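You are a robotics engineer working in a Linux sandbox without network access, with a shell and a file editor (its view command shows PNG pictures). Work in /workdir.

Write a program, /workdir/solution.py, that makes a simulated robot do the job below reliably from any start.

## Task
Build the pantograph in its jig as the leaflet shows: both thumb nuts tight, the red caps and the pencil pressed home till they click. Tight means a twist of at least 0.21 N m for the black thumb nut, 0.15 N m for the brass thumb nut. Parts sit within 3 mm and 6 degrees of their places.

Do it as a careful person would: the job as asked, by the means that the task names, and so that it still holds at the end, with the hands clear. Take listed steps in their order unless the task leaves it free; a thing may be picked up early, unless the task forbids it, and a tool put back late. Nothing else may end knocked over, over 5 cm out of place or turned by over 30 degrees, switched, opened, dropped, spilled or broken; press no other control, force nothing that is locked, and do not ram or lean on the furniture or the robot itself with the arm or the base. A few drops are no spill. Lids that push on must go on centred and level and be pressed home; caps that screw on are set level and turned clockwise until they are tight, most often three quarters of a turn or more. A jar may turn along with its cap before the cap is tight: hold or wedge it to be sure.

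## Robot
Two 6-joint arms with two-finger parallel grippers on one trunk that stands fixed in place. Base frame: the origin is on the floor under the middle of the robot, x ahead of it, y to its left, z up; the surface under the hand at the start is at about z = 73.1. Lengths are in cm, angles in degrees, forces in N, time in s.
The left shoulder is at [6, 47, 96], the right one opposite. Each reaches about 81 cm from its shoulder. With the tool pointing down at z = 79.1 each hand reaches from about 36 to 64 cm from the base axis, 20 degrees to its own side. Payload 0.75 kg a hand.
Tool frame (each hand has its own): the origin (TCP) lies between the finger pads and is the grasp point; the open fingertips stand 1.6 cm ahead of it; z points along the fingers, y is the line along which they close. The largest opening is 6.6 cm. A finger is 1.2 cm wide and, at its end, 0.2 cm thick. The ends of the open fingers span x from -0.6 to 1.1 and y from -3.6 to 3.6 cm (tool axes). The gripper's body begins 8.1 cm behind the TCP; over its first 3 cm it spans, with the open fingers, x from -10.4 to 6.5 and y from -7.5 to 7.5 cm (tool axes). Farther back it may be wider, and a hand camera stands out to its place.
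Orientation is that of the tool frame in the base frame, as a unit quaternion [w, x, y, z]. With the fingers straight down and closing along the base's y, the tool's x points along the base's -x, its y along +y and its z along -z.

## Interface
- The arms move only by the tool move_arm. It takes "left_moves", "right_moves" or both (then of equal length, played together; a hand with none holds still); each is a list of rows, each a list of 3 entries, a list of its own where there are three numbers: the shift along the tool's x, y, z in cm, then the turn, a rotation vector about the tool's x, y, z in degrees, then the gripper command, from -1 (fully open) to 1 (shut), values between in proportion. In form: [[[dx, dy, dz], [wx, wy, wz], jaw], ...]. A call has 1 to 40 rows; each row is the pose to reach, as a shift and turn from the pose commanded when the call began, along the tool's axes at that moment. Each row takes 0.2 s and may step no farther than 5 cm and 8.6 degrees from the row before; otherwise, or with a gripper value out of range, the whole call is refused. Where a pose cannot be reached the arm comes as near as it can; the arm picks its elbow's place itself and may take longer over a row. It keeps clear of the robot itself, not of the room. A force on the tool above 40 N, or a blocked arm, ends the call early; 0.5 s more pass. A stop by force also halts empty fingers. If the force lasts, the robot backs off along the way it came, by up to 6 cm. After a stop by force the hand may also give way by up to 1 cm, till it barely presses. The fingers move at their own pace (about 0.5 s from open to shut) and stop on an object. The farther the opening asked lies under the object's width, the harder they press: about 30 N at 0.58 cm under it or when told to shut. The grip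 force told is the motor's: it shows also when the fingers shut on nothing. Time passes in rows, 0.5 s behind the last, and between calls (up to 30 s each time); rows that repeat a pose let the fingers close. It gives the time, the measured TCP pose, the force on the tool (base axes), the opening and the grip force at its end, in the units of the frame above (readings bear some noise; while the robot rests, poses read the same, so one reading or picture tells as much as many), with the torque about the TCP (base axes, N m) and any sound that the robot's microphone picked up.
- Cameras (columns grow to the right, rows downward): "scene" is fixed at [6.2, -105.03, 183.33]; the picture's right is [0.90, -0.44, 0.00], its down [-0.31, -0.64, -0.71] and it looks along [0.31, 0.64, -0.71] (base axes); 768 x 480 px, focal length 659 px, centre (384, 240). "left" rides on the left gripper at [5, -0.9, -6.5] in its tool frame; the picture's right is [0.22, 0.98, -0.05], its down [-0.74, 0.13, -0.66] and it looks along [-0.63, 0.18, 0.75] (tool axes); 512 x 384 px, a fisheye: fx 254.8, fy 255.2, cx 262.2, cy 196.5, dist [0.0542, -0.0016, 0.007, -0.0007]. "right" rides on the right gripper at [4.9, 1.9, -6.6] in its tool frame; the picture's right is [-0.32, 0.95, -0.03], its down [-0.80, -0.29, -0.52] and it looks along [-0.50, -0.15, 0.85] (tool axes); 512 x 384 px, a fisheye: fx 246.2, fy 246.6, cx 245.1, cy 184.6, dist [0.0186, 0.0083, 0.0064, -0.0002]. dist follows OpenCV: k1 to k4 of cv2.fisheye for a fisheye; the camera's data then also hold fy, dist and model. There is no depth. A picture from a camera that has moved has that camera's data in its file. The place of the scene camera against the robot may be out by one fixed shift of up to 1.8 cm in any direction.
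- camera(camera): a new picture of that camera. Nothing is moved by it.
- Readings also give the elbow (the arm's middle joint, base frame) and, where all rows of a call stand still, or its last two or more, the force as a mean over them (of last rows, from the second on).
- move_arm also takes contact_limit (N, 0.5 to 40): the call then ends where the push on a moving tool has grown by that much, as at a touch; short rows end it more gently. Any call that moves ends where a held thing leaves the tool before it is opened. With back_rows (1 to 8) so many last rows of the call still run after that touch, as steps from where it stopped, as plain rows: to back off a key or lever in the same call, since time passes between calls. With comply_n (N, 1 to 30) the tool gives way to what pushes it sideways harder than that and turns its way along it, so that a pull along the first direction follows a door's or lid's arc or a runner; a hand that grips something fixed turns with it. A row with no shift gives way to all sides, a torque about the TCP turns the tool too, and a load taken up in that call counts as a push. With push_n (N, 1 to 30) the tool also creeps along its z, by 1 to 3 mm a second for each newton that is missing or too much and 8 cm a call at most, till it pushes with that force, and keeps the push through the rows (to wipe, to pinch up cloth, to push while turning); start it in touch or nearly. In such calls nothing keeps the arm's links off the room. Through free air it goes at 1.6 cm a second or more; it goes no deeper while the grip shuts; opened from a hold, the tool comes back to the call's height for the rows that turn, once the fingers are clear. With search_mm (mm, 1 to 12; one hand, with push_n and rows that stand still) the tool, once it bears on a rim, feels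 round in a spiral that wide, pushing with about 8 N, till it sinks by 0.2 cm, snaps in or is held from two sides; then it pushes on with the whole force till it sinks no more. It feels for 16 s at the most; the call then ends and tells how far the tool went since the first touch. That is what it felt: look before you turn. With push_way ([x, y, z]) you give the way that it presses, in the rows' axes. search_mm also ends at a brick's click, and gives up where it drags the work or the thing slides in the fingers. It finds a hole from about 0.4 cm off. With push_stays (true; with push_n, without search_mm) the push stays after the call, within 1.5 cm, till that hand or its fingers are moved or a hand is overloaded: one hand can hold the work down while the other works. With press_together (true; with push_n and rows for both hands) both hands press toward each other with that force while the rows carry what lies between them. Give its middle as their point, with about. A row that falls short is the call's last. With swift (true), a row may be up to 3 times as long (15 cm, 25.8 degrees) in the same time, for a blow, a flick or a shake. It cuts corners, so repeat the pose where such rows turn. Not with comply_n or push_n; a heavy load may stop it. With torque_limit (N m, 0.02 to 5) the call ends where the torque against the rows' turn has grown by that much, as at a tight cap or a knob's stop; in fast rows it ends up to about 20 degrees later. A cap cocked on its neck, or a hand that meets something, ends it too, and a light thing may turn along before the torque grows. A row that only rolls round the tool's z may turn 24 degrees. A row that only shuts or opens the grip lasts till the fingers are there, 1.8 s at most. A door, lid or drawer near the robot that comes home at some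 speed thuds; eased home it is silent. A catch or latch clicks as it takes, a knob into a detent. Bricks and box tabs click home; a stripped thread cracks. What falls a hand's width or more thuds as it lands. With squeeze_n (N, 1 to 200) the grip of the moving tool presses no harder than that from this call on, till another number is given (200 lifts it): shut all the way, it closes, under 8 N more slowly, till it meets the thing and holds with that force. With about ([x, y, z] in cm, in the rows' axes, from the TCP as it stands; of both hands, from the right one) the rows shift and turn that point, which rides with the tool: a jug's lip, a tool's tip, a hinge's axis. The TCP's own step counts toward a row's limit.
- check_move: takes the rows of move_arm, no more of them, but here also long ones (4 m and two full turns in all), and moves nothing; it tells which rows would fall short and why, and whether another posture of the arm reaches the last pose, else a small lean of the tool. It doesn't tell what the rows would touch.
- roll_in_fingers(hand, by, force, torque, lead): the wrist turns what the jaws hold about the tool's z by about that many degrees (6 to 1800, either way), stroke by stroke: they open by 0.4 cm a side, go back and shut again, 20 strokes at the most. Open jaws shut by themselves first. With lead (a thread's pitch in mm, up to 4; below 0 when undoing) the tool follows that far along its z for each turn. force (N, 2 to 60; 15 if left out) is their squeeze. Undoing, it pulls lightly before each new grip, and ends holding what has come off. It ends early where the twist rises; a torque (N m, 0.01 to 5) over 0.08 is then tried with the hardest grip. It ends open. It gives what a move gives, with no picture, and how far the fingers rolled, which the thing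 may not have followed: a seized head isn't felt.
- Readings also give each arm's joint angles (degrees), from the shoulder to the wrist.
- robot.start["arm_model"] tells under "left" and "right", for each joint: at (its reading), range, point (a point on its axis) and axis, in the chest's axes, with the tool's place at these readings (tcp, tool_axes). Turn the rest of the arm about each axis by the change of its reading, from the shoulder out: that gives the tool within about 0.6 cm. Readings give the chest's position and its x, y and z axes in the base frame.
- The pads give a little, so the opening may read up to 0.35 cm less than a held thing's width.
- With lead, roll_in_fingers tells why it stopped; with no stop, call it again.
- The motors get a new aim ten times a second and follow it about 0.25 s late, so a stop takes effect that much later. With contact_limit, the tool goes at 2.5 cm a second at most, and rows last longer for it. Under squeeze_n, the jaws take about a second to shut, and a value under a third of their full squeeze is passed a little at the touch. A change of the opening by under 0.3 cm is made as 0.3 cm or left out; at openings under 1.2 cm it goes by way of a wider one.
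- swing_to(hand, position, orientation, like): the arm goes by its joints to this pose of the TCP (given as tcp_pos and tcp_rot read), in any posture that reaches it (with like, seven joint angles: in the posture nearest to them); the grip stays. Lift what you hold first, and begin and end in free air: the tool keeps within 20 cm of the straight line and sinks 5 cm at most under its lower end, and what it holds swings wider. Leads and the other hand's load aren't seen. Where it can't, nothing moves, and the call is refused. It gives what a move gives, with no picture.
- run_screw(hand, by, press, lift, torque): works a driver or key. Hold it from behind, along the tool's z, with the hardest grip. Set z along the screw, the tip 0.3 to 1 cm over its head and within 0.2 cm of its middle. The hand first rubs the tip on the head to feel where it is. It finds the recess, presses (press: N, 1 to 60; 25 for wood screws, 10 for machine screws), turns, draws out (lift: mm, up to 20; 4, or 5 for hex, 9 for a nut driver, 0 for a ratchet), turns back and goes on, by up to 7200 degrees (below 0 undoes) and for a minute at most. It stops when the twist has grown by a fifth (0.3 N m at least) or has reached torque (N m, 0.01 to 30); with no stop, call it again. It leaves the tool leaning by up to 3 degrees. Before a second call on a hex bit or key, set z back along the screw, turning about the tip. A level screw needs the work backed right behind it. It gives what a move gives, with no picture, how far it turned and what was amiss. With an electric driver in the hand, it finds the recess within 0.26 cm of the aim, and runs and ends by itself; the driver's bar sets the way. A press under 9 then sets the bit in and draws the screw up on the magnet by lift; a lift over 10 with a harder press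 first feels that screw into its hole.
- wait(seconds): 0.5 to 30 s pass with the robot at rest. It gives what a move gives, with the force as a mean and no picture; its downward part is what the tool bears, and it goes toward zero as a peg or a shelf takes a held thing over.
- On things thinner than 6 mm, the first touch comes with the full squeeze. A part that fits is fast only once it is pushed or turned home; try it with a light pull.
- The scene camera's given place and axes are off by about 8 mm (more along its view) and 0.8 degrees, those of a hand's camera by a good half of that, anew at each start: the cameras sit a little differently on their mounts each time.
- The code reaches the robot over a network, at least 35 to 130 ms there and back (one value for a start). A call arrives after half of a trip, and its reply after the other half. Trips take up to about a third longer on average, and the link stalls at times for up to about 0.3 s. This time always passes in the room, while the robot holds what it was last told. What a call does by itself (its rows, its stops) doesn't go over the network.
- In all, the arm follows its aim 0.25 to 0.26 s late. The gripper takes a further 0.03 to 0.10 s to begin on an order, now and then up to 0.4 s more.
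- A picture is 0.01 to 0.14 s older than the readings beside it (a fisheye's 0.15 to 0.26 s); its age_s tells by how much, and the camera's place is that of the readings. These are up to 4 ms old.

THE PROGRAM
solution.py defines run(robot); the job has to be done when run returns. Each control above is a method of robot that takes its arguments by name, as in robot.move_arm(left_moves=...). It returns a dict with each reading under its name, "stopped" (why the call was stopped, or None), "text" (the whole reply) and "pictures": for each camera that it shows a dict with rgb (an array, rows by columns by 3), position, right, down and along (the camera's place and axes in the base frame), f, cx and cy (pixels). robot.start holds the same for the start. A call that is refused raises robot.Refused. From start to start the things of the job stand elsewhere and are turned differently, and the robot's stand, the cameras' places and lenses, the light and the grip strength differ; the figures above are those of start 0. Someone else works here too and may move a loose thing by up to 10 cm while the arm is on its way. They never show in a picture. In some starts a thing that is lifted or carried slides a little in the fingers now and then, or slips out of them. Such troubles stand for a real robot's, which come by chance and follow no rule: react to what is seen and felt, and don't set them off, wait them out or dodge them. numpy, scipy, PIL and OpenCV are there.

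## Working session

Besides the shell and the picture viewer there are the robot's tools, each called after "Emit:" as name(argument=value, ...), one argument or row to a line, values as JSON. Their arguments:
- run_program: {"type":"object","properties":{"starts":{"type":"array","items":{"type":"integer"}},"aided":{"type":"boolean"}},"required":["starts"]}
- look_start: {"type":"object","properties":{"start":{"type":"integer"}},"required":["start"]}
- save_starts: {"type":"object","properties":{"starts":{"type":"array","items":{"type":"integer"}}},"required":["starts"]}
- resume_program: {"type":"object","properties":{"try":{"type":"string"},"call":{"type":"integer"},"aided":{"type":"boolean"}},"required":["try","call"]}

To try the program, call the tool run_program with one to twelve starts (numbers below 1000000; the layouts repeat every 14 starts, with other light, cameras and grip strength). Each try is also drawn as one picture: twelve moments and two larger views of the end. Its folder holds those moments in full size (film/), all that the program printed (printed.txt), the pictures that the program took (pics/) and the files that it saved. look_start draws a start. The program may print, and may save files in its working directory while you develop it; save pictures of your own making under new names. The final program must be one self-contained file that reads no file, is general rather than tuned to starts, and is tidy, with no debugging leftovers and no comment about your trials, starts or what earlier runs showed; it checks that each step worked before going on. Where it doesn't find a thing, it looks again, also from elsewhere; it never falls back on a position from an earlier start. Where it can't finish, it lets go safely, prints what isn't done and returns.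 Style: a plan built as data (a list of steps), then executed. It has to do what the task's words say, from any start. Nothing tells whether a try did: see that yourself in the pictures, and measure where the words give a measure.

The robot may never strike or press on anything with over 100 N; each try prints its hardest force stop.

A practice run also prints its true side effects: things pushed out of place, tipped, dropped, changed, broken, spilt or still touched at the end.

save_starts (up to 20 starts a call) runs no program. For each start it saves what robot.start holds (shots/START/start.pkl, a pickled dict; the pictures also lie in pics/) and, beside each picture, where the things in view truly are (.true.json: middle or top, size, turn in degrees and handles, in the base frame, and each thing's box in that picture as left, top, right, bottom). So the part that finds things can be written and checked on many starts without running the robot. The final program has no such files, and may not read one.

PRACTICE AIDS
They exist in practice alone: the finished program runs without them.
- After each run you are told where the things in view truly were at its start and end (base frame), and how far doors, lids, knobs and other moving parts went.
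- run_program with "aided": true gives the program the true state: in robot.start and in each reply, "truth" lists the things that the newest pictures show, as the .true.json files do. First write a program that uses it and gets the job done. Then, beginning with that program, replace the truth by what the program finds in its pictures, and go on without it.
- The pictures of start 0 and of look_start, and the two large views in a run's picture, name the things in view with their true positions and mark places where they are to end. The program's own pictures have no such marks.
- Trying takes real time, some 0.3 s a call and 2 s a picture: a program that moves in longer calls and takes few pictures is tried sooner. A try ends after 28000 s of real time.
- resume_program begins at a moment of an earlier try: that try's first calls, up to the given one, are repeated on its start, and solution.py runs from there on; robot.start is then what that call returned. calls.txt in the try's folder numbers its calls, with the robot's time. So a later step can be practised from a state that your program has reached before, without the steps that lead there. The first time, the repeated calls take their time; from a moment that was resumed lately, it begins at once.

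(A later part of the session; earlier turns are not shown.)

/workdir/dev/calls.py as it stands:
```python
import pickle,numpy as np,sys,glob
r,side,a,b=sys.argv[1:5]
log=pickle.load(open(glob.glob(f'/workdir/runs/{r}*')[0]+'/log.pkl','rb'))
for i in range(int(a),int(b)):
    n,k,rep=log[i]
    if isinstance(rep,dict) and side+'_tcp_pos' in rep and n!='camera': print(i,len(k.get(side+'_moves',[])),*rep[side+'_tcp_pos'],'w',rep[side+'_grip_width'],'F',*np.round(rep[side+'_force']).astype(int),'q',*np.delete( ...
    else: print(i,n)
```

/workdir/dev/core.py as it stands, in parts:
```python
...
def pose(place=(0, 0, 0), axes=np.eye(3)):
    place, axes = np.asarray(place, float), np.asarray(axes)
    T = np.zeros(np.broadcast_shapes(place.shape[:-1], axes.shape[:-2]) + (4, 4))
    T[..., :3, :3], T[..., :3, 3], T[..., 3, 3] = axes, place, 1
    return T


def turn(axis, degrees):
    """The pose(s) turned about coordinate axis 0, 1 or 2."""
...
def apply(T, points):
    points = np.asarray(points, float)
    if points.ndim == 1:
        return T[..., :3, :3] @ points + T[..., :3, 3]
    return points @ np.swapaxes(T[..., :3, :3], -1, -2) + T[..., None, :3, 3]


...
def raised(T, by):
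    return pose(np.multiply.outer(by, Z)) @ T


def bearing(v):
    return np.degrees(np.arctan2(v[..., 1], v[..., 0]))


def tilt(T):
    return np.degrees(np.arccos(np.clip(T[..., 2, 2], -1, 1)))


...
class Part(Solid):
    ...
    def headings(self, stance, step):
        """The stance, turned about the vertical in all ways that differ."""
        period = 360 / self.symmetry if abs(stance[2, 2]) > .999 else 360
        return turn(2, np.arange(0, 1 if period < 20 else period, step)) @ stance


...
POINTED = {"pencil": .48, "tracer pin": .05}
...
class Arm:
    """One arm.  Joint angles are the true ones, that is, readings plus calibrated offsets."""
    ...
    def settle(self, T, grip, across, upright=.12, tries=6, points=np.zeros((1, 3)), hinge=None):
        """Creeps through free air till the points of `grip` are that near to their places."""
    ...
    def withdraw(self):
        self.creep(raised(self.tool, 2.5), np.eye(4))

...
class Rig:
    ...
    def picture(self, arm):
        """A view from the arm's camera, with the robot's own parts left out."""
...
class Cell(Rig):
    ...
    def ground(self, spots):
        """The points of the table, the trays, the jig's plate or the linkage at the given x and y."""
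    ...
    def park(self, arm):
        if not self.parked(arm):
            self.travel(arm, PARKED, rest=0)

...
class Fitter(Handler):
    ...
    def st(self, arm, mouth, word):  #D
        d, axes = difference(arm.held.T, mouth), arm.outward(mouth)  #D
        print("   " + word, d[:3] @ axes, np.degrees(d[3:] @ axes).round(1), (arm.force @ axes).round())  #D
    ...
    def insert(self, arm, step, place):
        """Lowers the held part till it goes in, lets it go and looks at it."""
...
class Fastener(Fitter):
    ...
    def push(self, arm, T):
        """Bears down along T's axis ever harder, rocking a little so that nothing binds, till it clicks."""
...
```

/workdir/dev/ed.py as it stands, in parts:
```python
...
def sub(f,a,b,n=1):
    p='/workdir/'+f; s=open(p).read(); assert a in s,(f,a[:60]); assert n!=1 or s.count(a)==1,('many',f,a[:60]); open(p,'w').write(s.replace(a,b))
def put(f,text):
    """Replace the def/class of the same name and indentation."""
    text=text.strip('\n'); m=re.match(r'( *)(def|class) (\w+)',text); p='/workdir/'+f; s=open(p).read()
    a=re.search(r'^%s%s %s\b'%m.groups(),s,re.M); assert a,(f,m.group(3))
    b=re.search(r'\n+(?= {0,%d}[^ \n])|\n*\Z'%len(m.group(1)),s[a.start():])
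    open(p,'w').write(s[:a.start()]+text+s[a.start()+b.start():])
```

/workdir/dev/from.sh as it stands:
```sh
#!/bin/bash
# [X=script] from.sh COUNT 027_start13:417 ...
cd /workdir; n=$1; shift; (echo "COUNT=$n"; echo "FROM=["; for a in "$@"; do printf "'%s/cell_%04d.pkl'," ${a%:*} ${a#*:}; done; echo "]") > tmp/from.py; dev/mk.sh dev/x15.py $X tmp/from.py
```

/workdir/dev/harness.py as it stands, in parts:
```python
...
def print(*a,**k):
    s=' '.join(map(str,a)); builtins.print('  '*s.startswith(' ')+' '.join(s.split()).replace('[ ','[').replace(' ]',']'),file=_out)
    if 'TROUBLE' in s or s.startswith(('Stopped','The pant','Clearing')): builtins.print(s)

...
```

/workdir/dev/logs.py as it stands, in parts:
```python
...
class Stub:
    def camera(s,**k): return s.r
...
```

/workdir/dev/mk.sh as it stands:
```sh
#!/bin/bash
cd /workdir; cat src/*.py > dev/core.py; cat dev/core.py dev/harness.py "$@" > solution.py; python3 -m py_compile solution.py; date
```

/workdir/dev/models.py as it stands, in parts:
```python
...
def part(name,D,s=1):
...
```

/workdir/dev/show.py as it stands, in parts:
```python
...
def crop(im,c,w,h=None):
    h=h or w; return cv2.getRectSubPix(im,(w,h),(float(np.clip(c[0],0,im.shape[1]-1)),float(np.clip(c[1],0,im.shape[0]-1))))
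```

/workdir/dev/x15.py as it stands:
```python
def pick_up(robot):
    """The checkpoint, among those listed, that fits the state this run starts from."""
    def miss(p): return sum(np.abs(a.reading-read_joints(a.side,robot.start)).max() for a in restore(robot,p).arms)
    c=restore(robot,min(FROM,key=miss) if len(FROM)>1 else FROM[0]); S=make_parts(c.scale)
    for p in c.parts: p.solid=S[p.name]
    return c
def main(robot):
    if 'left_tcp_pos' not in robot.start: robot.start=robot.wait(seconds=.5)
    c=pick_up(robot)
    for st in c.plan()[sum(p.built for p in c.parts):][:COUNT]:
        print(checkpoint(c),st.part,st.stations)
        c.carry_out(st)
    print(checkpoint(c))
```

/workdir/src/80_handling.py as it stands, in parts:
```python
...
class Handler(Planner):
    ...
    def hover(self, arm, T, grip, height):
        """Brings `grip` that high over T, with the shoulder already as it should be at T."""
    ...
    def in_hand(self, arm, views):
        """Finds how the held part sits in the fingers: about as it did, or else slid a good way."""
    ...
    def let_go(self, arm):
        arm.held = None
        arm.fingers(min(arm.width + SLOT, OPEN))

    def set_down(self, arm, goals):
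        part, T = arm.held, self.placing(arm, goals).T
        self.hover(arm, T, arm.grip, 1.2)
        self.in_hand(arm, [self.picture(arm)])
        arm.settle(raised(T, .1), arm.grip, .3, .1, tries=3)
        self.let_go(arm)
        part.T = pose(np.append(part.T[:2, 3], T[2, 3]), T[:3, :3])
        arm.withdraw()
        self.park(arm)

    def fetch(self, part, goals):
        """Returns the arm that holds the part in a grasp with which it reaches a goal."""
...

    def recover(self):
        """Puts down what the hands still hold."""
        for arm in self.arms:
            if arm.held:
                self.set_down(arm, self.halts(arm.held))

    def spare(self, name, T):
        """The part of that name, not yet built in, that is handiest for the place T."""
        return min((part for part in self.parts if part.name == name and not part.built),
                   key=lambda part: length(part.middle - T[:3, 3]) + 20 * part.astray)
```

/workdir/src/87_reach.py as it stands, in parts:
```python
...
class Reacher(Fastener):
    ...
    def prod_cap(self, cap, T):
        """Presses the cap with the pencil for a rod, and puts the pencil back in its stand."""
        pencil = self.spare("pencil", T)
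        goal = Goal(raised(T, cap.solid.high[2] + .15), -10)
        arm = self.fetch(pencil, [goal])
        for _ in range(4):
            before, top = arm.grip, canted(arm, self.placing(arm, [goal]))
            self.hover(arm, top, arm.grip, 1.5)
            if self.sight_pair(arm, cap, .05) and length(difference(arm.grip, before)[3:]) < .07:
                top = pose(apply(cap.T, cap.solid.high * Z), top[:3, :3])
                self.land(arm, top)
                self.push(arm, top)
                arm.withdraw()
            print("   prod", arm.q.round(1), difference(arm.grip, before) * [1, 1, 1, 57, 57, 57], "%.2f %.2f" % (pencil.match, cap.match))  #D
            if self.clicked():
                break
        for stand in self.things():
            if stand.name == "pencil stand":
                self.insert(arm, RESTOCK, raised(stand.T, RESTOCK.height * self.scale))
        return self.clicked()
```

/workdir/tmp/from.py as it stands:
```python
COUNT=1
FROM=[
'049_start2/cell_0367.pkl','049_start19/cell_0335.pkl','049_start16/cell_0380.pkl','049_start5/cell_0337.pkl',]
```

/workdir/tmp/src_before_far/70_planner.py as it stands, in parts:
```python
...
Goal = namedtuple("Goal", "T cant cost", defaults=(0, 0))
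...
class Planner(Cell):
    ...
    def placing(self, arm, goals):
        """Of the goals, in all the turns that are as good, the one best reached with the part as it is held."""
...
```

```bash
cd /workdir; cat runs/052*/trace.txt
```

```text
  spans [2.88 3.32]
367 pencil bar ['apex', 'pencil']
  picked left w 1.78/1.86 m 0.90 lean 9 [0.03 -0. 0.34] [-0.02 0. 0.4]
  [8] move_arm: stopped in row 5 (left hand): the held thing left the tool; the commanded pose is now the measured one []
  TROUBLE ['apex', 'pencil'] the pencil bar slipped from the fingers
  picked left w 1.75/1.86 m 0.89 lean 0 [-2.87 -0.01 0.18] [-2.84 0. 0.18]
  picked right w 1.44/1.55 m 0.78 lean 20 [0.15 0.04 0.9] [0.06 0.02 0.91]
  perched [-0.01 0.04 0.02]
  picked right w 1.75/1.86 m 0.80 lean 15 [2.96 -0.01 0.36] [2.87 0. 0.4]
  rides True 0.74 [0.04 -0.08 -0.]
  [66] move_arm: stopped in row 20 (right hand): the held thing left the tool; the commanded pose is now the measured one []
  TROUBLE ['apex', 'pencil'] the pencil bar slipped from the fingers
  seated False 0.09 481 [0. 0. 0.1 0. 0. 0.]
  picked right w 1.78/1.86 m 0.78 lean 15 [-0.01 -0. 0.19] [-0.03 -0. 0.4]
  TROUBLE ['apex', 'pencil'] the red cap is not where it was
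  picked right w 1.44/1.55 m 0.81 lean 29 [0.17 0.05 0.95] [0.09 0.03 0.92]
  TROUBLE ['apex', 'pencil'] the pencil bar is not where it was
  picked right w 1.44/1.55 m 0.74 lean 0 [0. 0. 0.26] [-0. 0. 0.33]
  perched [0.03 -0.02 0.06]
  picked right w 1.75/1.86 m 0.88 lean 10 [2.88 0. 0.26] [2.86 0. 0.4]
  rides True 0.66 [-0.09 -0.07 0.02]
  grip [0. -0.01 -0.04 -0. 0.14 0.01] m 0.73 [35.8 62.9 36.4 1.9 73. -7.1] 0
CK 563
  # 0 3 [-0.02 0.02 0.61] [([67.5, 1.2, 75.1], 0), ([64.6, 3.9, 76.1], 180), ([67.5, 1.2, 78.1], 2)]
  # 1 1 [-0.06 -0.07 0.41] [([67.5, 1.1, 75.2], 1), ([64.6, 3.9, 76.1], 180), ([67.6, 1.1, 78.0], 2)]
  settled [-0.08 -0.05 0.26] [-0.1 1.9 -0.1] [12. -1. 0.]
  # 2 5 [0.01 -0.04 0.48] [([67.5, 1.1, 75.1], 0), ([64.6, 3.9, 76.1], 180), ([67.6, 1.2, 78.1], 1)]
  pecked [-0. -0.01 0.28] [0. 1.6 -0.1] [8. 0. 0.]
  # 3 9 [-0.15 0.08 -0.49] [([64.6, 3.9, 76.1], 180), ([67.4, 1.1, 77.1], 1)]
  pecked [-0.16 0.02 -0.72] [0. 1.5 0.2] [11. 0. -1.]
  # 4 5 [-0.06 0.01 -1.12] [([64.6, 3.9, 76.1], 180), ([67.4, 1.1, 76.8], 0)]
  lower [-0.07 -0.02 -0.11] [-0.1 0.8 0.1] [18. -0. 1.]
  # 5 2 [-0.06 0.01 -1.12] [([64.6, 3.9, 76.1], 180), ([67.4, 1.1, 76.8], 0)]
  # 6 7 [-0.06 0.01 -1.12] [([64.6, 3.9, 76.1], 180), ([67.4, 1.1, 76.8], 0)]
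  seated True 0.76 320 [-0.03 -0.05 0.02 -0.32 -0.09 0.15]
  seated True 0.75 89 [-0.09 -0.03 0.19 0.18 -0.11 0.88]
585
cpu 75 calls 218
```

View /workdir/runs/052_start2/strip.png

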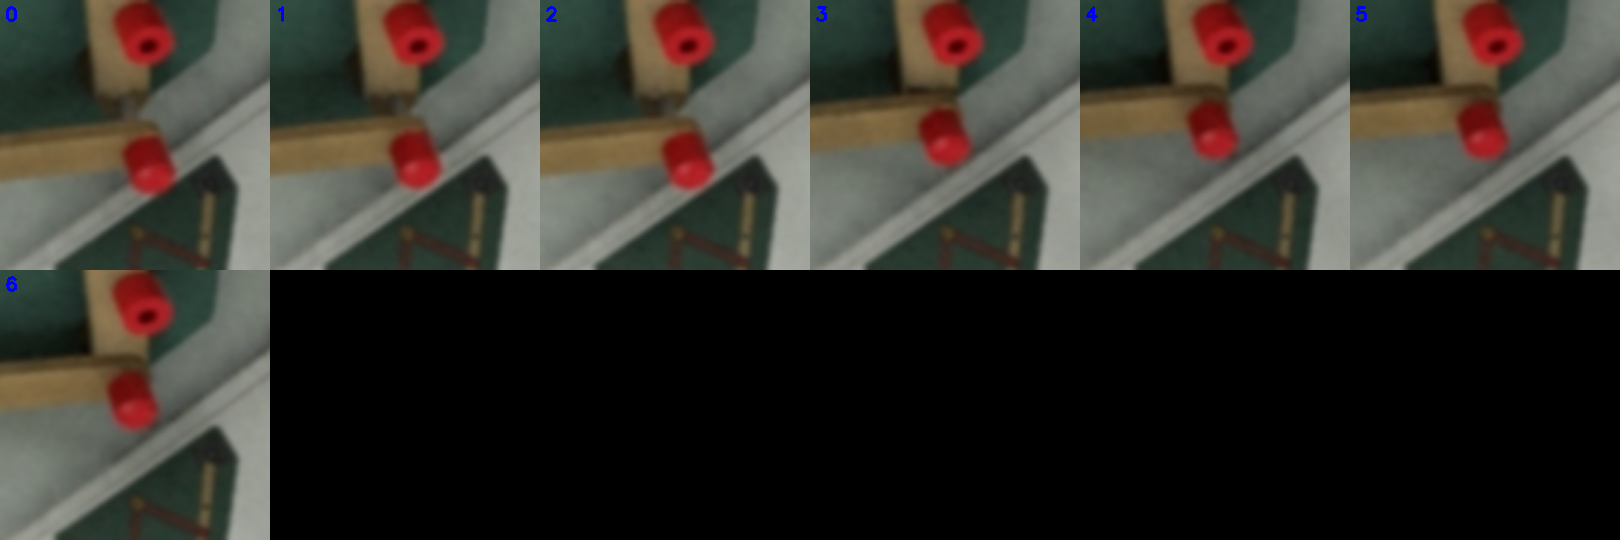

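```bash
cd /workdir; grep -h "slipped from" runs/03[4-9]*/trace.txt runs/04*/trace.txt runs/05*/trace.txt -H | sed 's/runs.//; s/.trace.txt://' ; ls -d runs/03[4-9]* runs/049* | wc -l
```

```text
034_start14  TROUBLE ['anchor'] the anchor block slipped from the fingers
034_start19  TROUBLE ['anchor'] the anchor block slipped from the fingers
034_start26  TROUBLE ['apex', 'pencil'] the pencil bar slipped from the fingers
039_start50  TROUBLE ['apex', 'pencil'] the pencil bar slipped from the fingers
039_start54  TROUBLE ['apex', 'pencil'] the pencil bar slipped from the fingers
049_start5  TROUBLE ['apex', 'pencil'] the pencil bar slipped from the fingers
049_start5  TROUBLE ['apex', 'pencil'] the pencil bar slipped from the fingers
052_start2  TROUBLE ['apex', 'pencil'] the pencil bar slipped from the fingers
052_start2  TROUBLE ['apex', 'pencil'] the pencil bar slipped from the fingers
35
```

```bash
cd /workdir; for r in 034_start14 034_start19 034_start26 039_start50 039_start54; do grep -B3 -A4 "left the tool" runs/$r/trace.txt | cut -c1-140; echo; done; grep -c . runs/05[12]*/calls.txt; sed -n 366,376p runs/052_start2/calls.txt | cut -c1-100;  sed -n 366,376p runs/051_start2/calls.txt | cut -c1-100
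```

```text
100 anchor block ['anchor']
  picked right w 0.72/0.73 m 0.60 lean 30 [0.25 -0.15 2.06] [0.29 -0.17 2.]
  [108] move_arm: stopped in row 5 (right hand): the held thing left the tool; the commanded pose is now the measured one []
  TROUBLE ['anchor'] the anchor block slipped from the fingers
  picked right w 0.72/0.73 m 0.67 lean 35 [0.4 -0.23 2.12] [0.33 -0.19 2.03]
  grip [0.02 0.07 0.14 -1.52 -0.03 -0.01] m 0.69 [52.1 59.7 50.5 10. 41.1 -17.] 2.5
  settled [-0.08 0.03 0.49] [-0. 2.8 0.1] [-7. -0. -2.]

  seated True 0.71 193 [-0.13 0. 0.33 -0.05 10.82 -0.76]
  TROUBLE ['anchor'] the anchor block does not sit as it should
  picked left w 0.69/0.69 m 0.77 lean 4 [0. -0.11 1.94] [-0. -0.06 1.81]
  [124] move_arm: stopped in row 4 (left hand): the held thing left the tool; the commanded pose is now the measured one []
  TROUBLE ['anchor'] the anchor block slipped from the fingers
  seated True 0.67 151 [-0.05 -0.03 0.05 1.05 -0.23 0.12]
126 tracer pin ['tracer']
  picked right w 0.45/0.57 m 0.60 lean 19 [0.23 -0.21 1.83] [0.15 -0.26 1.81]

258 pencil bar ['apex', 'pencil']
  picked left w 1.97/2.04 m 0.91 lean 0 [0.05 0. 0.2] [-0. 0. 0.19]
  picked right w 1.95/2.04 m 0.88 lean 10 [0.11 0. 0.64] [0.02 -0. 0.44]
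  [281] move_arm: stopped in row 3 (right hand): the held thing left the tool; the commanded pose is now the measured one []
  TROUBLE ['apex', 'pencil'] the pencil bar slipped from the fingers
  picked right w 1.97/2.04 m 0.86 lean 10 [0.01 0. 0.35] [0.02 0. 0.44]
  grip [0. 0.02 -0.11 -0.34 0.25 0.13] m 0.85 [32.7 56. 48. 2.3 68.8 -14.8] 0
  settled [-0.09 -0.01 0.02] [-0.1 2. 0.1] [10. 0. -0.]

296 pencil bar ['apex', 'pencil']
  picked left w 1.76/1.83 m 0.90 lean 0 [0.03 0. 0.1] [-0. -0. 0.17]
  picked right w 1.76/1.83 m 0.90 lean 10 [-0.11 0. 0.57] [0.02 -0. 0.4]
  [320] move_arm: stopped in row 17 (right hand): the held thing left the tool; the commanded pose is now the measured one []
  TROUBLE ['apex', 'pencil'] the pencil bar slipped from the fingers
  picked right w 1.72/1.83 m 0.90 lean 10 [2.66 0. -0.17] [2.7 -0. -0.22]
  grip [0.02 0.02 -0.06 -0.24 -0.02 0.14] m 0.82 [35.5 53.3 54.7 0.7 65.9 -3.6] 0
  settled [-0.13 -0.01 0.25] [0.2 2.6 0.1] [10. -0. -1.]

275 pencil bar ['apex', 'pencil']
  picked left w 1.99/2.04 m 0.90 lean 0 [0.02 -0. 0.17] [0. -0. 0.19]
  picked right w 1.99/2.04 m 0.86 lean 10 [0.03 -0. 0.41] [0.02 -0. 0.44]
  [300] move_arm: stopped in row 28 (right hand): the held thing left the tool; the commanded pose is now the measured one []
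  TROUBLE ['apex', 'pencil'] the pencil bar slipped from the fingers
  seated True 0.84 505 [-0.02 0.07 0.05 -0.17 0.2 0.09]
308 red cap ['apex']
  picked right w 1.64/1.70 m 0.81 lean 50 [-0.06 -0.16 0.8] [-0.05 -0.15 1.06]

runs/051_start2/calls.txt:437
runs/052_start2/calls.txt:585
366 818.8 s camera
367 818.1 s camera
368 822.2 s move_arm
369 822.3 s camera
370 824.0 s move_arm
371 825.0 s move_arm
372 826.2 s move_arm
373 827.6 s move_arm
374 835.3 s move_arm
375 837.4 s move_arm
376 838.6 s move_arm
366 818.0 s camera
367 818.1 s camera
368 822.1 s move_arm
369 822.2 s camera
370 824.0 s move_arm
371 825.0 s move_arm
372 826.2 s move_arm
373 827.6 s move_arm
374 835.3 s move_arm
375 841.3 s move_arm
376 841.4 s camera
```

```bash
cd /workdir
X=tmp/x.py dev/from.sh 2 049_start2:367 049_start19:335 049_start16:380 049_start5:337
```

```text
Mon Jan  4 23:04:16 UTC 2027
```

Emit:
resume_program(
  try="049_start19",
  call=335,
  aided=true,
)

```text
start 19: the program ran to its end; ended at 959 s after 128 calls; force stops 5, the hardest at 56 N; side effects: pg pencil is still touched; picture: runs/053_start19/film.png
truly, at the start (base frame, cm): anchor block middle [63.4, -32.1, 74.6], turned 23.0 degrees; tracer pin middle [57.6, -41.7, 74.9], turned 0.0 degrees; pivot pin middle [46.9, -28.0, 74.9], turned -27.0 degrees; pivot pin middle [48.9, -34.7, 74.9], turned 133.0 degrees; pivot pin middle [48.4, -40.5, 74.9], turned -147.0 degrees; anchor bar middle [46.7, 41.0, 74.2], turned 21.0 degrees; pencil bar middle [46.4, 36.6, 74.9], turned -160.0 degrees; short bar middle [42.2, 28.9, 74.2], turned -160.0 degrees; short bar middle [43.3, 23.6, 74.2], turned -149.0 degrees; black thumb nut middle [63.5, -38.7, 73.9], turned -85.0 degrees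; brass thumb nut middle [56.6, -38.3, 73.9], turned 110.0 degrees; pivot cap middle [51.4, -27.9, 73.8], turned 17.0 degrees; pivot cap middle [52.8, -33.6, 73.8], turned -42.0 degrees; pivot cap middle [52.9, -42.0, 73.8], turned 163.0 degrees; green pencil middle [64.2, -42.1, 77.8], turned 177.0 degrees; parts board middle [56.0, -35.6, 75.0], turned -93.0 degrees
truly, at the end (base frame, cm): anchor block middle [45.3, 16.3, 74.9], turned 92.0 degrees; pivot pin middle [56.1, 8.0, 75.2], turned -107.0 degrees; pivot pin middle [56.9, -9.6, 75.2], turned -117.0 degrees; anchor bar middle [56.1, 8.0, 75.1], turned -38.0 degrees; pencil bar middle [56.9, -9.7, 76.4], turned -137.0 degrees; short bar middle [51.1, 3.4, 75.7], turned 43.0 degrees; short bar middle [51.5, -5.4, 75.1], turned 142.0 degrees; black thumb nut middle [63.5, -38.8, 73.9], turned -85.0 degrees; brass thumb nut middle [56.6, -38.3, 73.9], turned 110.0 degrees; pivot cap middle [66.9, -0.3, 76.9], turned 7.0 degrees; pivot cap middle [52.8, -33.6, 73.8], turned -42.0 degrees; pivot cap middle [52.8, -42.0, 73.8], turned 163.0 degrees; green pencil middle [34.0, 0.8, 81.1], turned 29.0 degrees; leaflet middle [82.1, 7.0, 86.4], turned -86.0 degrees; parts board middle [49.1, 33.5, 73.2], turned -76.0 degrees; parts board middle [55.9, -35.6, 75.0], turned -93.0 degrees
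   TROUBLE ['apex'] the pencil cannot reach its place as it is held
   TROUBLE ['apex'] the right arm was stopped on its way
   TROUBLE ['apex'] the right arm was stopped on its way
   TROUBLE ['apex'] the right arm was stopped on its way
   TROUBLE ['apex'] the right arm was stopped on its way
   TROUBLE ['apex'] the right arm was stopped on its way
CRASH Failed('the right arm was stopped on its way') [('carry_out', 2086)]
```

```bash
cd /workdir; cat runs/053*/trace.txt
```

```text
  spans [3.01 2.48]
335 pencil bar ['apex', 'pencil']
  picked left w 1.83/1.92 m 0.86 lean 0 [-0.06 -0. 0.48] [0. 0. 0.42]
  picked right w 1.50/1.60 m 0.73 lean 24 [0.07 0.05 0.95] [0.07 0.05 0.94]
  perched [-0.01 -0.01 0.]
  picked right w 1.83/1.92 m 0.88 lean 15 [0. 0. 0.32] [0.03 0. 0.41]
  rides True 0.58 [-0.05 0.06 -0.11]
  grip [0.01 -0.01 -0.02 -0.21 0.1 0.02] m 0.67 [35.5 62.1 36.9 1.7 68.4 -7.3] 0
CK 386
  # 0 4 [0.04 -0.04 0.94] [([67.0, -0.3, 75.2], 0), ([67.2, -0.2, 78.6], 1)]
  # 1 2 [-0.01 0.03 0.78] [([67.0, -0.3, 75.2], 0), ([67.1, -0.2, 78.5], 2)]
  # 2 1 [-0.02 0.03 0.73] [([67.0, -0.3, 75.2], 0), ([67.1, -0.2, 78.4], 2)]
  # 3 1 [-0.1 0.02 0.5] [([67.0, -0.3, 75.2], 0), ([67.0, -0.3, 78.2], 2)]
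  settled [-0.11 0.01 0.29] [0. 1.7 0.1] [12. -1. -0.]
  # 4 5 [-0.09 -0.02 0.12] [([67.0, -0.3, 75.2], 0), ([67.0, -0.3, 77.8], 1)]
  pecked [-0.09 -0.04 -0.16] [-0.2 1.3 0.1] [12. -1. -0.]
  # 5 4 [-0.05 0.02 -0.18] [([67.0, -0.3, 75.2], 0), ([67.0, -0.3, 77.5], 1)]
  pecked [-0.06 0.02 -0.55] [0.1 1. 0.] [10. -1. -1.]
  # 6 5 [-0.07 -0.03 -0.97] [([67.0, -0.3, 75.2], 0), ([67.0, -0.3, 76.9], 0)]
  lower [-0.07 -0.04 -0.04] [-0.1 0.3 0.1] [9. -0. -0.]
  # 7 2 [-0.07 -0.03 -0.97] [([67.0, -0.3, 75.2], 0), ([67.0, -0.3, 76.9], 0)]
  # 8 7 [-0.07 -0.03 -0.97] [([67.0, -0.3, 75.2], 0), ([67.0, -0.3, 76.9], 0)]
  seated True 0.74 281 [-0.06 -0.08 0.06 -0.02 0.22 0.08]
  # 9 11 [-0.09 -0.01 -0.99] [([67.0, -0.3, 75.2], 0), ([67.0, -0.3, 76.9], 0)]
  # 10 13 [-0.09 -0.01 -0.99] [([67.0, -0.3, 75.2], 0), ([67.0, -0.3, 76.9], 0)]
  # 11 25 [-0.09 -0.01 -0.99] [([67.0, -0.3, 75.2], 0), ([67.0, -0.3, 76.9], 0)]
  seated True 0.74 134 [-0.07 -0.09 0.18 -1.39 1.45 -1.39]
415 red cap ['apex']
  # 12 33 [-0.09 -0.01 -0.99] [([67.0, -0.3, 75.2], 0), ([67.0, -0.3, 76.9], 0)]
  # 13 5 [-0.09 -0.01 -0.99] [([67.0, -0.3, 75.2], 0), ([67.0, -0.3, 76.9], 0)]
  # 14 1 [-0.09 -0.01 -0.99] [([67.0, -0.3, 75.2], 0), ([67.0, -0.3, 76.9], 0)]
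  # 15 1 [-0.09 -0.01 -0.99] [([67.0, -0.3, 75.2], 0), ([67.0, -0.3, 76.9], 0)]
  # 16 1 [-0.09 -0.01 -0.99] [([67.0, -0.3, 75.2], 0), ([67.0, -0.3, 76.9], 0)]
  # 17 2 [-0.09 -0.01 -0.99] [([67.0, -0.3, 75.2], 0), ([67.0, -0.3, 76.9], 0)]
  picked right w 0.60/0.71 m 0.71 lean 50 [0.04 0.67 6.22] [0.03 0.67 6.26]
  # 18 12 [-0.09 -0.01 -0.99] [([67.0, -0.3, 75.2], 0), ([67.0, -0.3, 76.9], 0)]
  # 19 34 [-0.09 -0.01 -0.99] [([67.0, -0.3, 75.2], 0), ([67.0, -0.3, 76.9], 0)]
  # 20 3 [-0.09 -0.01 -0.99] [([67.0, -0.3, 75.2], 0), ([67.0, -0.3, 76.9], 0)]
  # 21 3 [-0.09 -0.01 -0.99] [([67.0, -0.3, 75.2], 1), ([67.0, -0.2, 76.9], 1)]
  # 22 6 [-0.09 -0.01 -0.99] [([67.2, -0.2, 75.2], 6), ([67.4, 0.0, 76.9], 6)]
  F5 0.0 [-0.09 -0.01 -0.11] [4. -1. 4.]
  # 23 6 [-0.09 -0.01 -0.99] [([66.9, -0.4, 75.2], 5), ([66.7, -0.5, 76.9], 5)]
  F10 1.3 [-1.17 0.09 -2.76] [6. -0. 2.]
  prod [36.9 64.5 36.1 3.1 28.3 -3.8] [0.03 -0.04 -0.02 1.2 -0.15 0.6] 0.59 0.69
  prod [37.2 63.4 39.7 0.1 18.9 0.] [-2.83 0.03 1.78 -0.35 -31.07 0.01] 0.54 0.72
  TROUBLE ['apex'] the pencil cannot reach its place as it is held
  [116] move_arm: stopped in row 15 (right hand): the force on the tool passed its limit at 48 N (the readings are from after the stop); the commanded pose is now the measured one []
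  TROUBLE ['apex'] the right arm was stopped on its way
  [119] move_arm: stopped in row 7 (right hand): the force on the tool passed its limit at 48 N (the readings are from after the stop); the commanded pose is now the measured one []
  TROUBLE ['apex'] the right arm was stopped on its way
  [122] move_arm: stopped in row 7 (right hand): the force on the tool passed its limit at 56 N (the readings are from after the stop); the commanded pose is now the measured one []
  TROUBLE ['apex'] the right arm was stopped on its way
  [125] move_arm: stopped in row 8 (right hand): the force on the tool passed its limit at 40 N (the readings are from after the stop); the commanded pose is now the measured one []
  TROUBLE ['apex'] the right arm was stopped on its way
  [128] move_arm: stopped in row 8 (right hand): the force on the tool passed its limit at 54 N (the readings are from after the stop); the commanded pose is now the measured one []
  TROUBLE ['apex'] the right arm was stopped on its way
cpu 8 calls 128
```

```bash
cd /workdir; python3 dev/calls.py 053 right 98 129 | grep -v camera; python3 - <<'E'
from PIL import Image
im=Image.open('/workdir/runs/053_start19/film.png'); print(im.size); w,h=im.size
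im.crop((0,int(h*.55),w,h)).resize((w*3//4,int(h*.45)*3//4)).save('/workdir/tmp/a.png')
E
```

```text
99 0 66.07 -1.55 85.68 w 0.6 F -4 -2 3 q 36.9 63.6 40.7 1.9 18.8 1.5
101 3 66.17 -1.8 84.92 w 0.6 F 11 9 -1 q 36.5 63.6 43.0 5.5 15.1 -3.1
103 3 66.18 -1.81 84.82 w 0.6 F 15 10 0 q 36.4 63.6 43.8 7.5 13.8 -4.9
105 6 66.17 -1.9 84.7 w 0.63 F 4 2 4 q 36.4 63.5 44.0 6.2 13.9 -3.4
107 6 65.51 -2.26 82.12 w 0.63 F 5 3 2 q 36.4 64.7 45.2 7.5 14.2 -5.1
109 2 65.5 -2.25 82.13 w 0.63 F -7 -4 -1 q 36.5 64.7 45.1 7.5 14.5 -5.2
110 7 65.46 -2.08 84.97 w 0.63 F -8 -7 -1 q 36.5 64.7 36.4 4.8 28.5 -2.2
111 7 66.37 -1.63 86.25 w 0.63 F 3 2 3 q 36.8 63.6 39.9 1.8 19.1 1.7
113 0 66.37 -1.63 86.25 w 0.63 F 4 3 4 q 36.8 63.6 39.9 1.8 19.1 1.7
115 40 30.91 -8.84 98.3 w 0.63 F -6 -4 1 q 32.1 21.9 103.9 76.7 79.5 62.4
116 18 36.2 -1.97 81.25 w 0.63 F 2 2 4 q 35.5 55.1 80.6 82.3 74.9 56.6
117 3 36.19 -1.93 86.73 w 0.63 F 9 5 -5 q 35.6 47.3 83.5 81.3 75.0 58.3
118 0 36.08 -1.95 86.94 w 0.63 F -6 -4 2 q 35.6 47.3 83.4 81.2 75.6 60.1
119 10 36.12 -2.03 81.21 w 0.63 F 4 3 5 q 35.5 55.1 80.7 82.1 74.9 56.8
120 3 36.06 -2.08 86.45 w 0.63 F 8 7 -5 q 35.6 47.7 83.6 81.1 75.3 58.5
121 0 36.04 -2.07 86.6 w 0.63 F -7 -5 2 q 35.6 47.6 83.3 80.8 75.6 60.6
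122 10 36.12 -2.08 81.16 w 0.63 F 6 4 3 q 35.5 55.0 80.9 82.2 74.8 57.0
123 3 36.0 -2.11 86.07 w 0.63 F 8 6 -5 q 35.5 48.1 83.6 81.3 75.3 58.8
124 0 35.92 -2.17 85.97 w 0.63 F -5 -3 0 q 35.5 48.1 83.5 80.7 75.4 60.7
125 11 35.46 -2.4 81.02 w 0.63 F 5 4 4 q 35.7 54.2 82.6 81.7 74.6 52.7
126 3 35.45 -2.4 85.79 w 0.63 F 8 6 -6 q 35.7 47.6 84.9 80.6 75.2 55.3
127 0 35.34 -2.48 85.77 w 0.63 F -2 -1 -1 q 35.7 47.5 85.1 80.4 75.2 56.3
128 11 36.15 -2.05 81.11 w 0.63 F 4 4 3 q 35.5 55.0 80.9 82.1 74.7 56.9
(1280, 1000)
```

View /workdir/tmp/a.png

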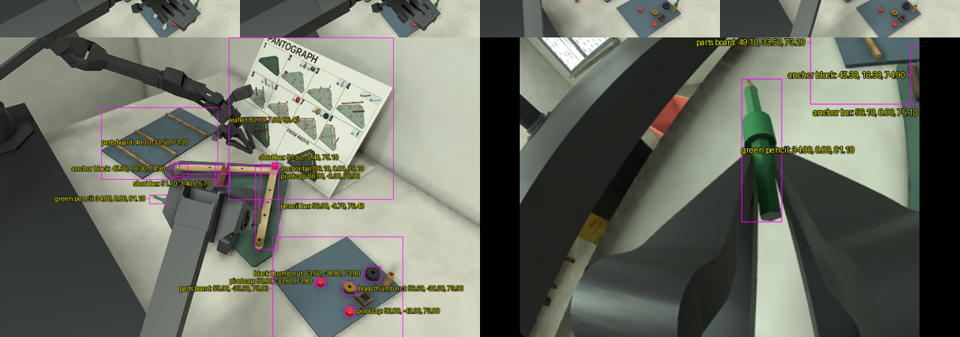

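```bash
cd /workdir; python3 - <<'E'
import glob,re
for f in sorted(glob.glob('runs/03[79]*/trace.txt')):
    L=open(f).read().split('\n'); out=[]; step=''
    for i,l in enumerate(L):
        if l and not l.startswith(' '): step=l
        if 'snap' in l and 'cap' in step:
            for m in L[i:i+3]:
                if m.startswith('  F'): out.append(m.split()[0]+'/'+m.split()[-1][:-2]); break
    print(f.split('/')[1],*out)
E
```

```text
037_start28
037_start29
037_start31 F10/11 F5/3 F14/16
037_start32 F18/24 F18/20 F5/3
037_start34
037_start35 F29/34 F10/13 F5/5
037_start36 F14/19 F10/12 F5/5
037_start38 F14/16 F14/14 F10/15
037_start39 F10/13 F18/23 F14/16
037_start40 F14/17 F5/5 F14/15
039_start42 F29/30 F26/28 F14/14
039_start43 F10/11 F14/15 F10/14
039_start45 F32/32 F10/12 F5/5
039_start46 F14/16 F18/21 F14/16
039_start48 F10/14 F14/15 F22/22
039_start49 F14/20 F18/18 F10/12
039_start50 F10/15 F14/14 F10/13
039_start51 F5/7 F22/25
039_start52 F14/17 F14/10 F10/12
039_start53 F10/12 F10/13 F5/6
039_start54 F18/22 F14/16 F14/16
039_start55 F14/17 F5/7 F5/5
```

```bash
cd /workdir; cat > tmp/e.py <<'E'
import sys; sys.path.insert(0,'dev')
from ed import *
sub('src/87_reach.py',' + .15), -10)',' + .15), -3)')
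sub('src/87_reach.py','''                self.push(arm, top)
''','''                self.st(arm, pose(top[:3, 3], (turn(2, bearing(top[:3, 0])))[:3, :3]), "landed")  #D
                self.push(arm, top)
''')
put('src/70_planner.py','''
    def halts(self, part, stances=()):
        """Places on the free table before the jig, which both arms reach, to set the part down in."""
        solid, things, goals = part.solid, self.things(part) + self.walls, []
        spots = self.ground(np.array([(x, y) for y in (0, -5, 5, -10, 10) for x in (33, 30, 36)]))
        for stance in stances or solid.stances[part.name in POINTED:1 if tilt(part.T) < 20 else None]:
            for heading in solid.headings(stance, 30):
                gaps = self.gaps([(solid, pose(spots) @ heading)], things, floor=-np.inf)
                if gaps.max() > 1.5:
                    goals.append(Goal(pose(spots[gaps.argmax()]) @ heading))
        return goals
''')
put('src/80_handling.py','''
    def recover(self):
        """Puts down what the hands still hold; as it hangs in the fingers, if it can't be set down firmly."""
        for arm in self.arms:
            if arm.held:
                hung = turn(1, 180) @ arm.grip
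                hung = raised(hung, max(1.9, -apply(hung, arm.held.solid.corners)[:, 2].min()))
                loosely = [goal._replace(cost=20) for goal in self.halts(arm.held, [hung])]
                self.set_down(arm, self.halts(arm.held) + loosely)
''')
put('src/80_handling.py','''
    def set_down(self, arm, goals):
        part, (T, _, loosely) = arm.held, self.placing(arm, goals)
        self.hover(arm, T, arm.grip, 1.2)
        self.in_hand(arm, [self.picture(arm)])
        arm.settle(raised(T, .1), arm.grip, .3, .1, tries=3)
        self.let_go(arm)
        part.T, part.astray = pose(np.append(part.T[:2, 3], T[2, 3]), T[:3, :3]), bool(loosely)
        arm.withdraw()
        self.park(arm)
''')
E
python3 tmp/e.py; cat > dev/x25.py <<'E'
TELL=1
_bear=Arm.bear
def bear(a,*x,**k):
    r=_bear(a,*x,**k); a.robot.camera(camera='left')
    print('    #',a.reading.round(1),[(t['name'][-3:],np.round(t['centre'],1).tolist(),t['tilt']) for t in a.robot.truth if t['centre'][0]>60 and abs(t['centre'][1])<5])
    return r
Arm.bear=bear
E
X=dev/x25.py dev/from.sh 1 053_start19:415
```

```text
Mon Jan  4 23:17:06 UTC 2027
```

Emit:
resume_program(
  try="053_start19",
  call=415,
  aided=true,
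)

```text
start 19: the program ran to its end; ended at 1551 s after 267 calls; force stops 0; side effects: pg pencil is still touched; picture: runs/054_start19/film.png
truly, at the start (base frame, cm): anchor block middle [63.4, -32.1, 74.6], turned 23.0 degrees; tracer pin middle [57.6, -41.7, 74.9], turned 0.0 degrees; pivot pin middle [46.9, -28.0, 74.9], turned -27.0 degrees; pivot pin middle [48.9, -34.7, 74.9], turned 133.0 degrees; pivot pin middle [48.4, -40.5, 74.9], turned -147.0 degrees; anchor bar middle [46.7, 41.0, 74.2], turned 21.0 degrees; pencil bar middle [46.4, 36.6, 74.9], turned -160.0 degrees; short bar middle [42.2, 28.9, 74.2], turned -160.0 degrees; short bar middle [43.3, 23.6, 74.2], turned -149.0 degrees; black thumb nut middle [63.5, -38.7, 73.9], turned -85.0 degrees; brass thumb nut middle [56.6, -38.3, 73.9], turned 110.0 degrees; pivot cap middle [51.4, -27.9, 73.8], turned 17.0 degrees; pivot cap middle [52.8, -33.6, 73.8], turned -42.0 degrees; pivot cap middle [52.9, -42.0, 73.8], turned 163.0 degrees; green pencil middle [64.2, -42.1, 77.8], turned 177.0 degrees; parts board middle [56.0, -35.6, 75.0], turned -93.0 degrees
truly, at the end (base frame, cm): anchor block middle [45.3, 16.3, 74.9], turned 92.0 degrees; pivot pin middle [56.2, 8.0, 75.2], turned -106.0 degrees; pivot pin middle [56.9, -9.5, 75.2], turned -118.0 degrees; anchor bar middle [56.2, 8.0, 75.1], turned -38.0 degrees; pencil bar middle [57.0, -9.5, 76.4], turned -138.0 degrees; short bar middle [51.2, 3.5, 75.7], turned 43.0 degrees; short bar middle [51.5, -5.4, 75.1], turned 142.0 degrees; black thumb nut middle [63.4, -38.7, 73.9], turned -85.0 degrees; brass thumb nut middle [56.5, -38.2, 73.9], turned 110.0 degrees; pivot cap middle [67.0, -0.3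, 76.8], turned 20.0 degrees; pivot cap middle [52.7, -33.5, 73.8], turned -42.0 degrees; pivot cap middle [52.7, -42.0, 73.8], turned 163.0 degrees; green pencil middle [64.4, -42.3, 83.3], turned 111.0 degrees; parts board middle [55.8, -35.5, 75.0], turned -94.0 degrees; leaflet middle [82.1, 7.0, 86.4], turned -86.0 degrees; parts board middle [49.1, 33.5, 73.2], turned -76.0 degrees
   TROUBLE ['apex'] the left hand finds no place to look from
   TROUBLE ['apex'] the pencil cannot reach its place as it is held
   TROUBLE ['apex'] the left hand finds no place to look from
   TROUBLE ['apex'] the pencil cannot reach its place as it is held
   TROUBLE ['apex'] the left hand finds no place to look from
   TROUBLE ['apex'] the left hand finds no place to look from
CRASH Failed('the left hand finds no place to look from') [('carry_out', 2088)]
```

```bash
cd /workdir; cat runs/054*/trace.txt
```

```text
  spans [3.01 2.48]
415 red cap ['apex']
  picked right w 0.63/0.71 m 0.73 lean 60 [0.18 0.74 6.32] [0.03 0.76 6.39]
  landed [0.03 -0.07 0.01] [-0.2 -3.8 -0.3] [14. -1. -1.]
  # [36.5 64.7 44.1 4.5 8.1 -1.6] [('pin', [67.0, -0.3, 75.2], 1), ('cap', [67.1, -0.3, 76.9], 2), ('cil', [66.8, -0.6, 81.8], 4)]
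  F5 0.0 [-0.03 -0.14 -0.02] [4. -1. 7.]
  [16] move_arm: None ['heard: snap']
  # [36.5 64.7 44.1 6.8 8.4 -4.] [('pin', [67.0, -0.3, 75.2], 0), ('cap', [67.0, -0.3, 76.8], 0), ('cil', [66.8, -0.6, 81.7], 4)]
  F10 0.5 [-0.12 -0.07 -0.15] [3. -0. 11.]
  prod [36.9 64.6 34.8 1.7 23.6 -2.2] [-0.02 0.02 -0.07 0.19 -0.28 1.29] 0.65 0.78
  TROUBLE ['apex'] the left hand finds no place to look from
  seated True 0.71 128 [0.08 0.02 -0.1 7.56 -10.1 -0.32]
  picked left w 1.17/1.29 m 0.67 lean 70 [-0.25 0. 4.63] [-0.32 0.01 4.66]
  landed [-0.06 -0.15 0.14] [0.1 -4.5 -0.2] [12. -0. -2.]
  # [-38.4 67.7 49.5 2. -10.2 -0.] [('pin', [67.0, -0.3, 75.2], 1), ('cap', [66.9, -0.3, 76.8], 1), ('cil', [66.4, -0.3, 81.7], 4)]
  F5 0.0 [-0.08 -0.16 0.15] [13. -1. 6.]
  prod [-38.1 67.5 52.4 0.1 -24.9 -0.1] [-0.07 0.05 -0.02 -0.21 -0.56 0.25] 0.54 0.76
  TROUBLE ['apex'] the pencil cannot reach its place as it is held
  seated True 0.71 118 [0.04 0.04 -0.13 9.25 -7.28 1.06]
  picked left w 1.17/1.29 m 0.70 lean 90 [-0.35 0.01 4.75] [-0.34 0. 4.78]
  picked right w 1.14/1.29 m 0.68 lean 60 [-0.27 -0. 4.53] [-0.3 0. 4.61]
  landed [0.08 -0.12 0.13] [0. -1.8 -0.3] [14. -2. -1.]
  # [36. 66. 43.7 16.3 9.5 -14.3] [('pin', [67.0, -0.3, 75.2], 0), ('cap', [67.0, -0.3, 76.8], 0), ('cil', [66.8, -0.6, 81.7], 2)]
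  F5 0.0 [-0.02 -0.14 0.09] [4. -2. 7.]
  prod [36.3 65.9 34.4 6.2 24.8 -6.9] [0.02 -0.03 0.04 2.16 -0.09 1.04] 0.62 0.63
  TROUBLE ['apex'] the left hand finds no place to look from
  seated True 0.70 115 [0.06 0. -0.14 5.1 -9.64 -0.81]
  picked left w 1.14/1.29 m 0.73 lean 60 [-0.33 -0.02 4.65] [-0.3 -0.01 4.61]
  landed [0.05 -0.08 0.07] [-0.1 -4.2 -0.1] [14. -2. 1.]
  # [-38.3 67.7 42.2 2.5 7.2 -1.3] [('pin', [67.0, -0.3, 75.2], 1), ('cap', [67.0, -0.3, 76.8], 1), ('cil', [66.5, -0.3, 81.7], 4)]
  F5 0.0 [0.04 -0.1 0.06] [13. -2. 7.]
  prod [-38.1 68.3 32.3 1.1 23.2 -1.8] [-0.01 0.05 0. 0.13 -0.17 0.49] 0.62 0.78
  TROUBLE ['apex'] the pencil cannot reach its place as it is held
  seated True 0.76 135 [-0.04 -0.05 -0.08 -0.26 1.41 3.53]
  picked right w 1.14/1.29 m 0.69 lean 60 [-0.29 -0.01 4.61] [-0.3 -0. 4.61]
  landed [0.01 -0.06 0.05] [-0.2 -2.7 -0.2] [14. 0. -2.]
  # [36.7 65.7 43.5 -0.2 10.7 3.4] [('pin', [67.0, -0.3, 75.2], 1), ('cap', [67.0, -0.3, 76.8], 1), ('cil', [66.7, -0.6, 81.7], 0)]
  F5 0.0 [-0.07 -0.12 0.02] [4. -2. 6.]
  prod [37.2 65.6 34.8 -0.2 25. -0.] [-0.18 -0. 0.33 0.11 -2.16 -0.13] 0.60 0.74
  TROUBLE ['apex'] the left hand finds no place to look from
  seated True 0.76 133 [-0.06 -0.05 -0.06 -0.37 2.01 0.62]
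  picked right w 1.14/1.29 m 0.71 lean 90 [-0.43 -0.01 4.67] [-0.34 0. 4.78]
  picked right w 1.14/1.29 m 0.60 lean 60 [-0.22 0.01 4.61] [-0.3 0. 4.61]
  landed [0.07 -0.04 0.05] [-0.3 -2.6 -0.2] [14. -3. -1.]
  # [36.1 65.4 44.7 19.4 8.2 -18.] [('pin', [67.0, -0.3, 75.2], 1), ('cap', [67.0, -0.3, 76.8], 1), ('cil', [66.9, -0.4, 81.7], 3)]
  F5 0.0 [0.06 -0.06 0.04] [9. -3. 6.]
  prod [36.5 65.3 34.6 5.9 24.5 -7.6] [0.28 -0. 0.27 2.14 -0.22 1.44] 0.62 0.72
  TROUBLE ['apex'] the left hand finds no place to look from
cpu 22 calls 267
```

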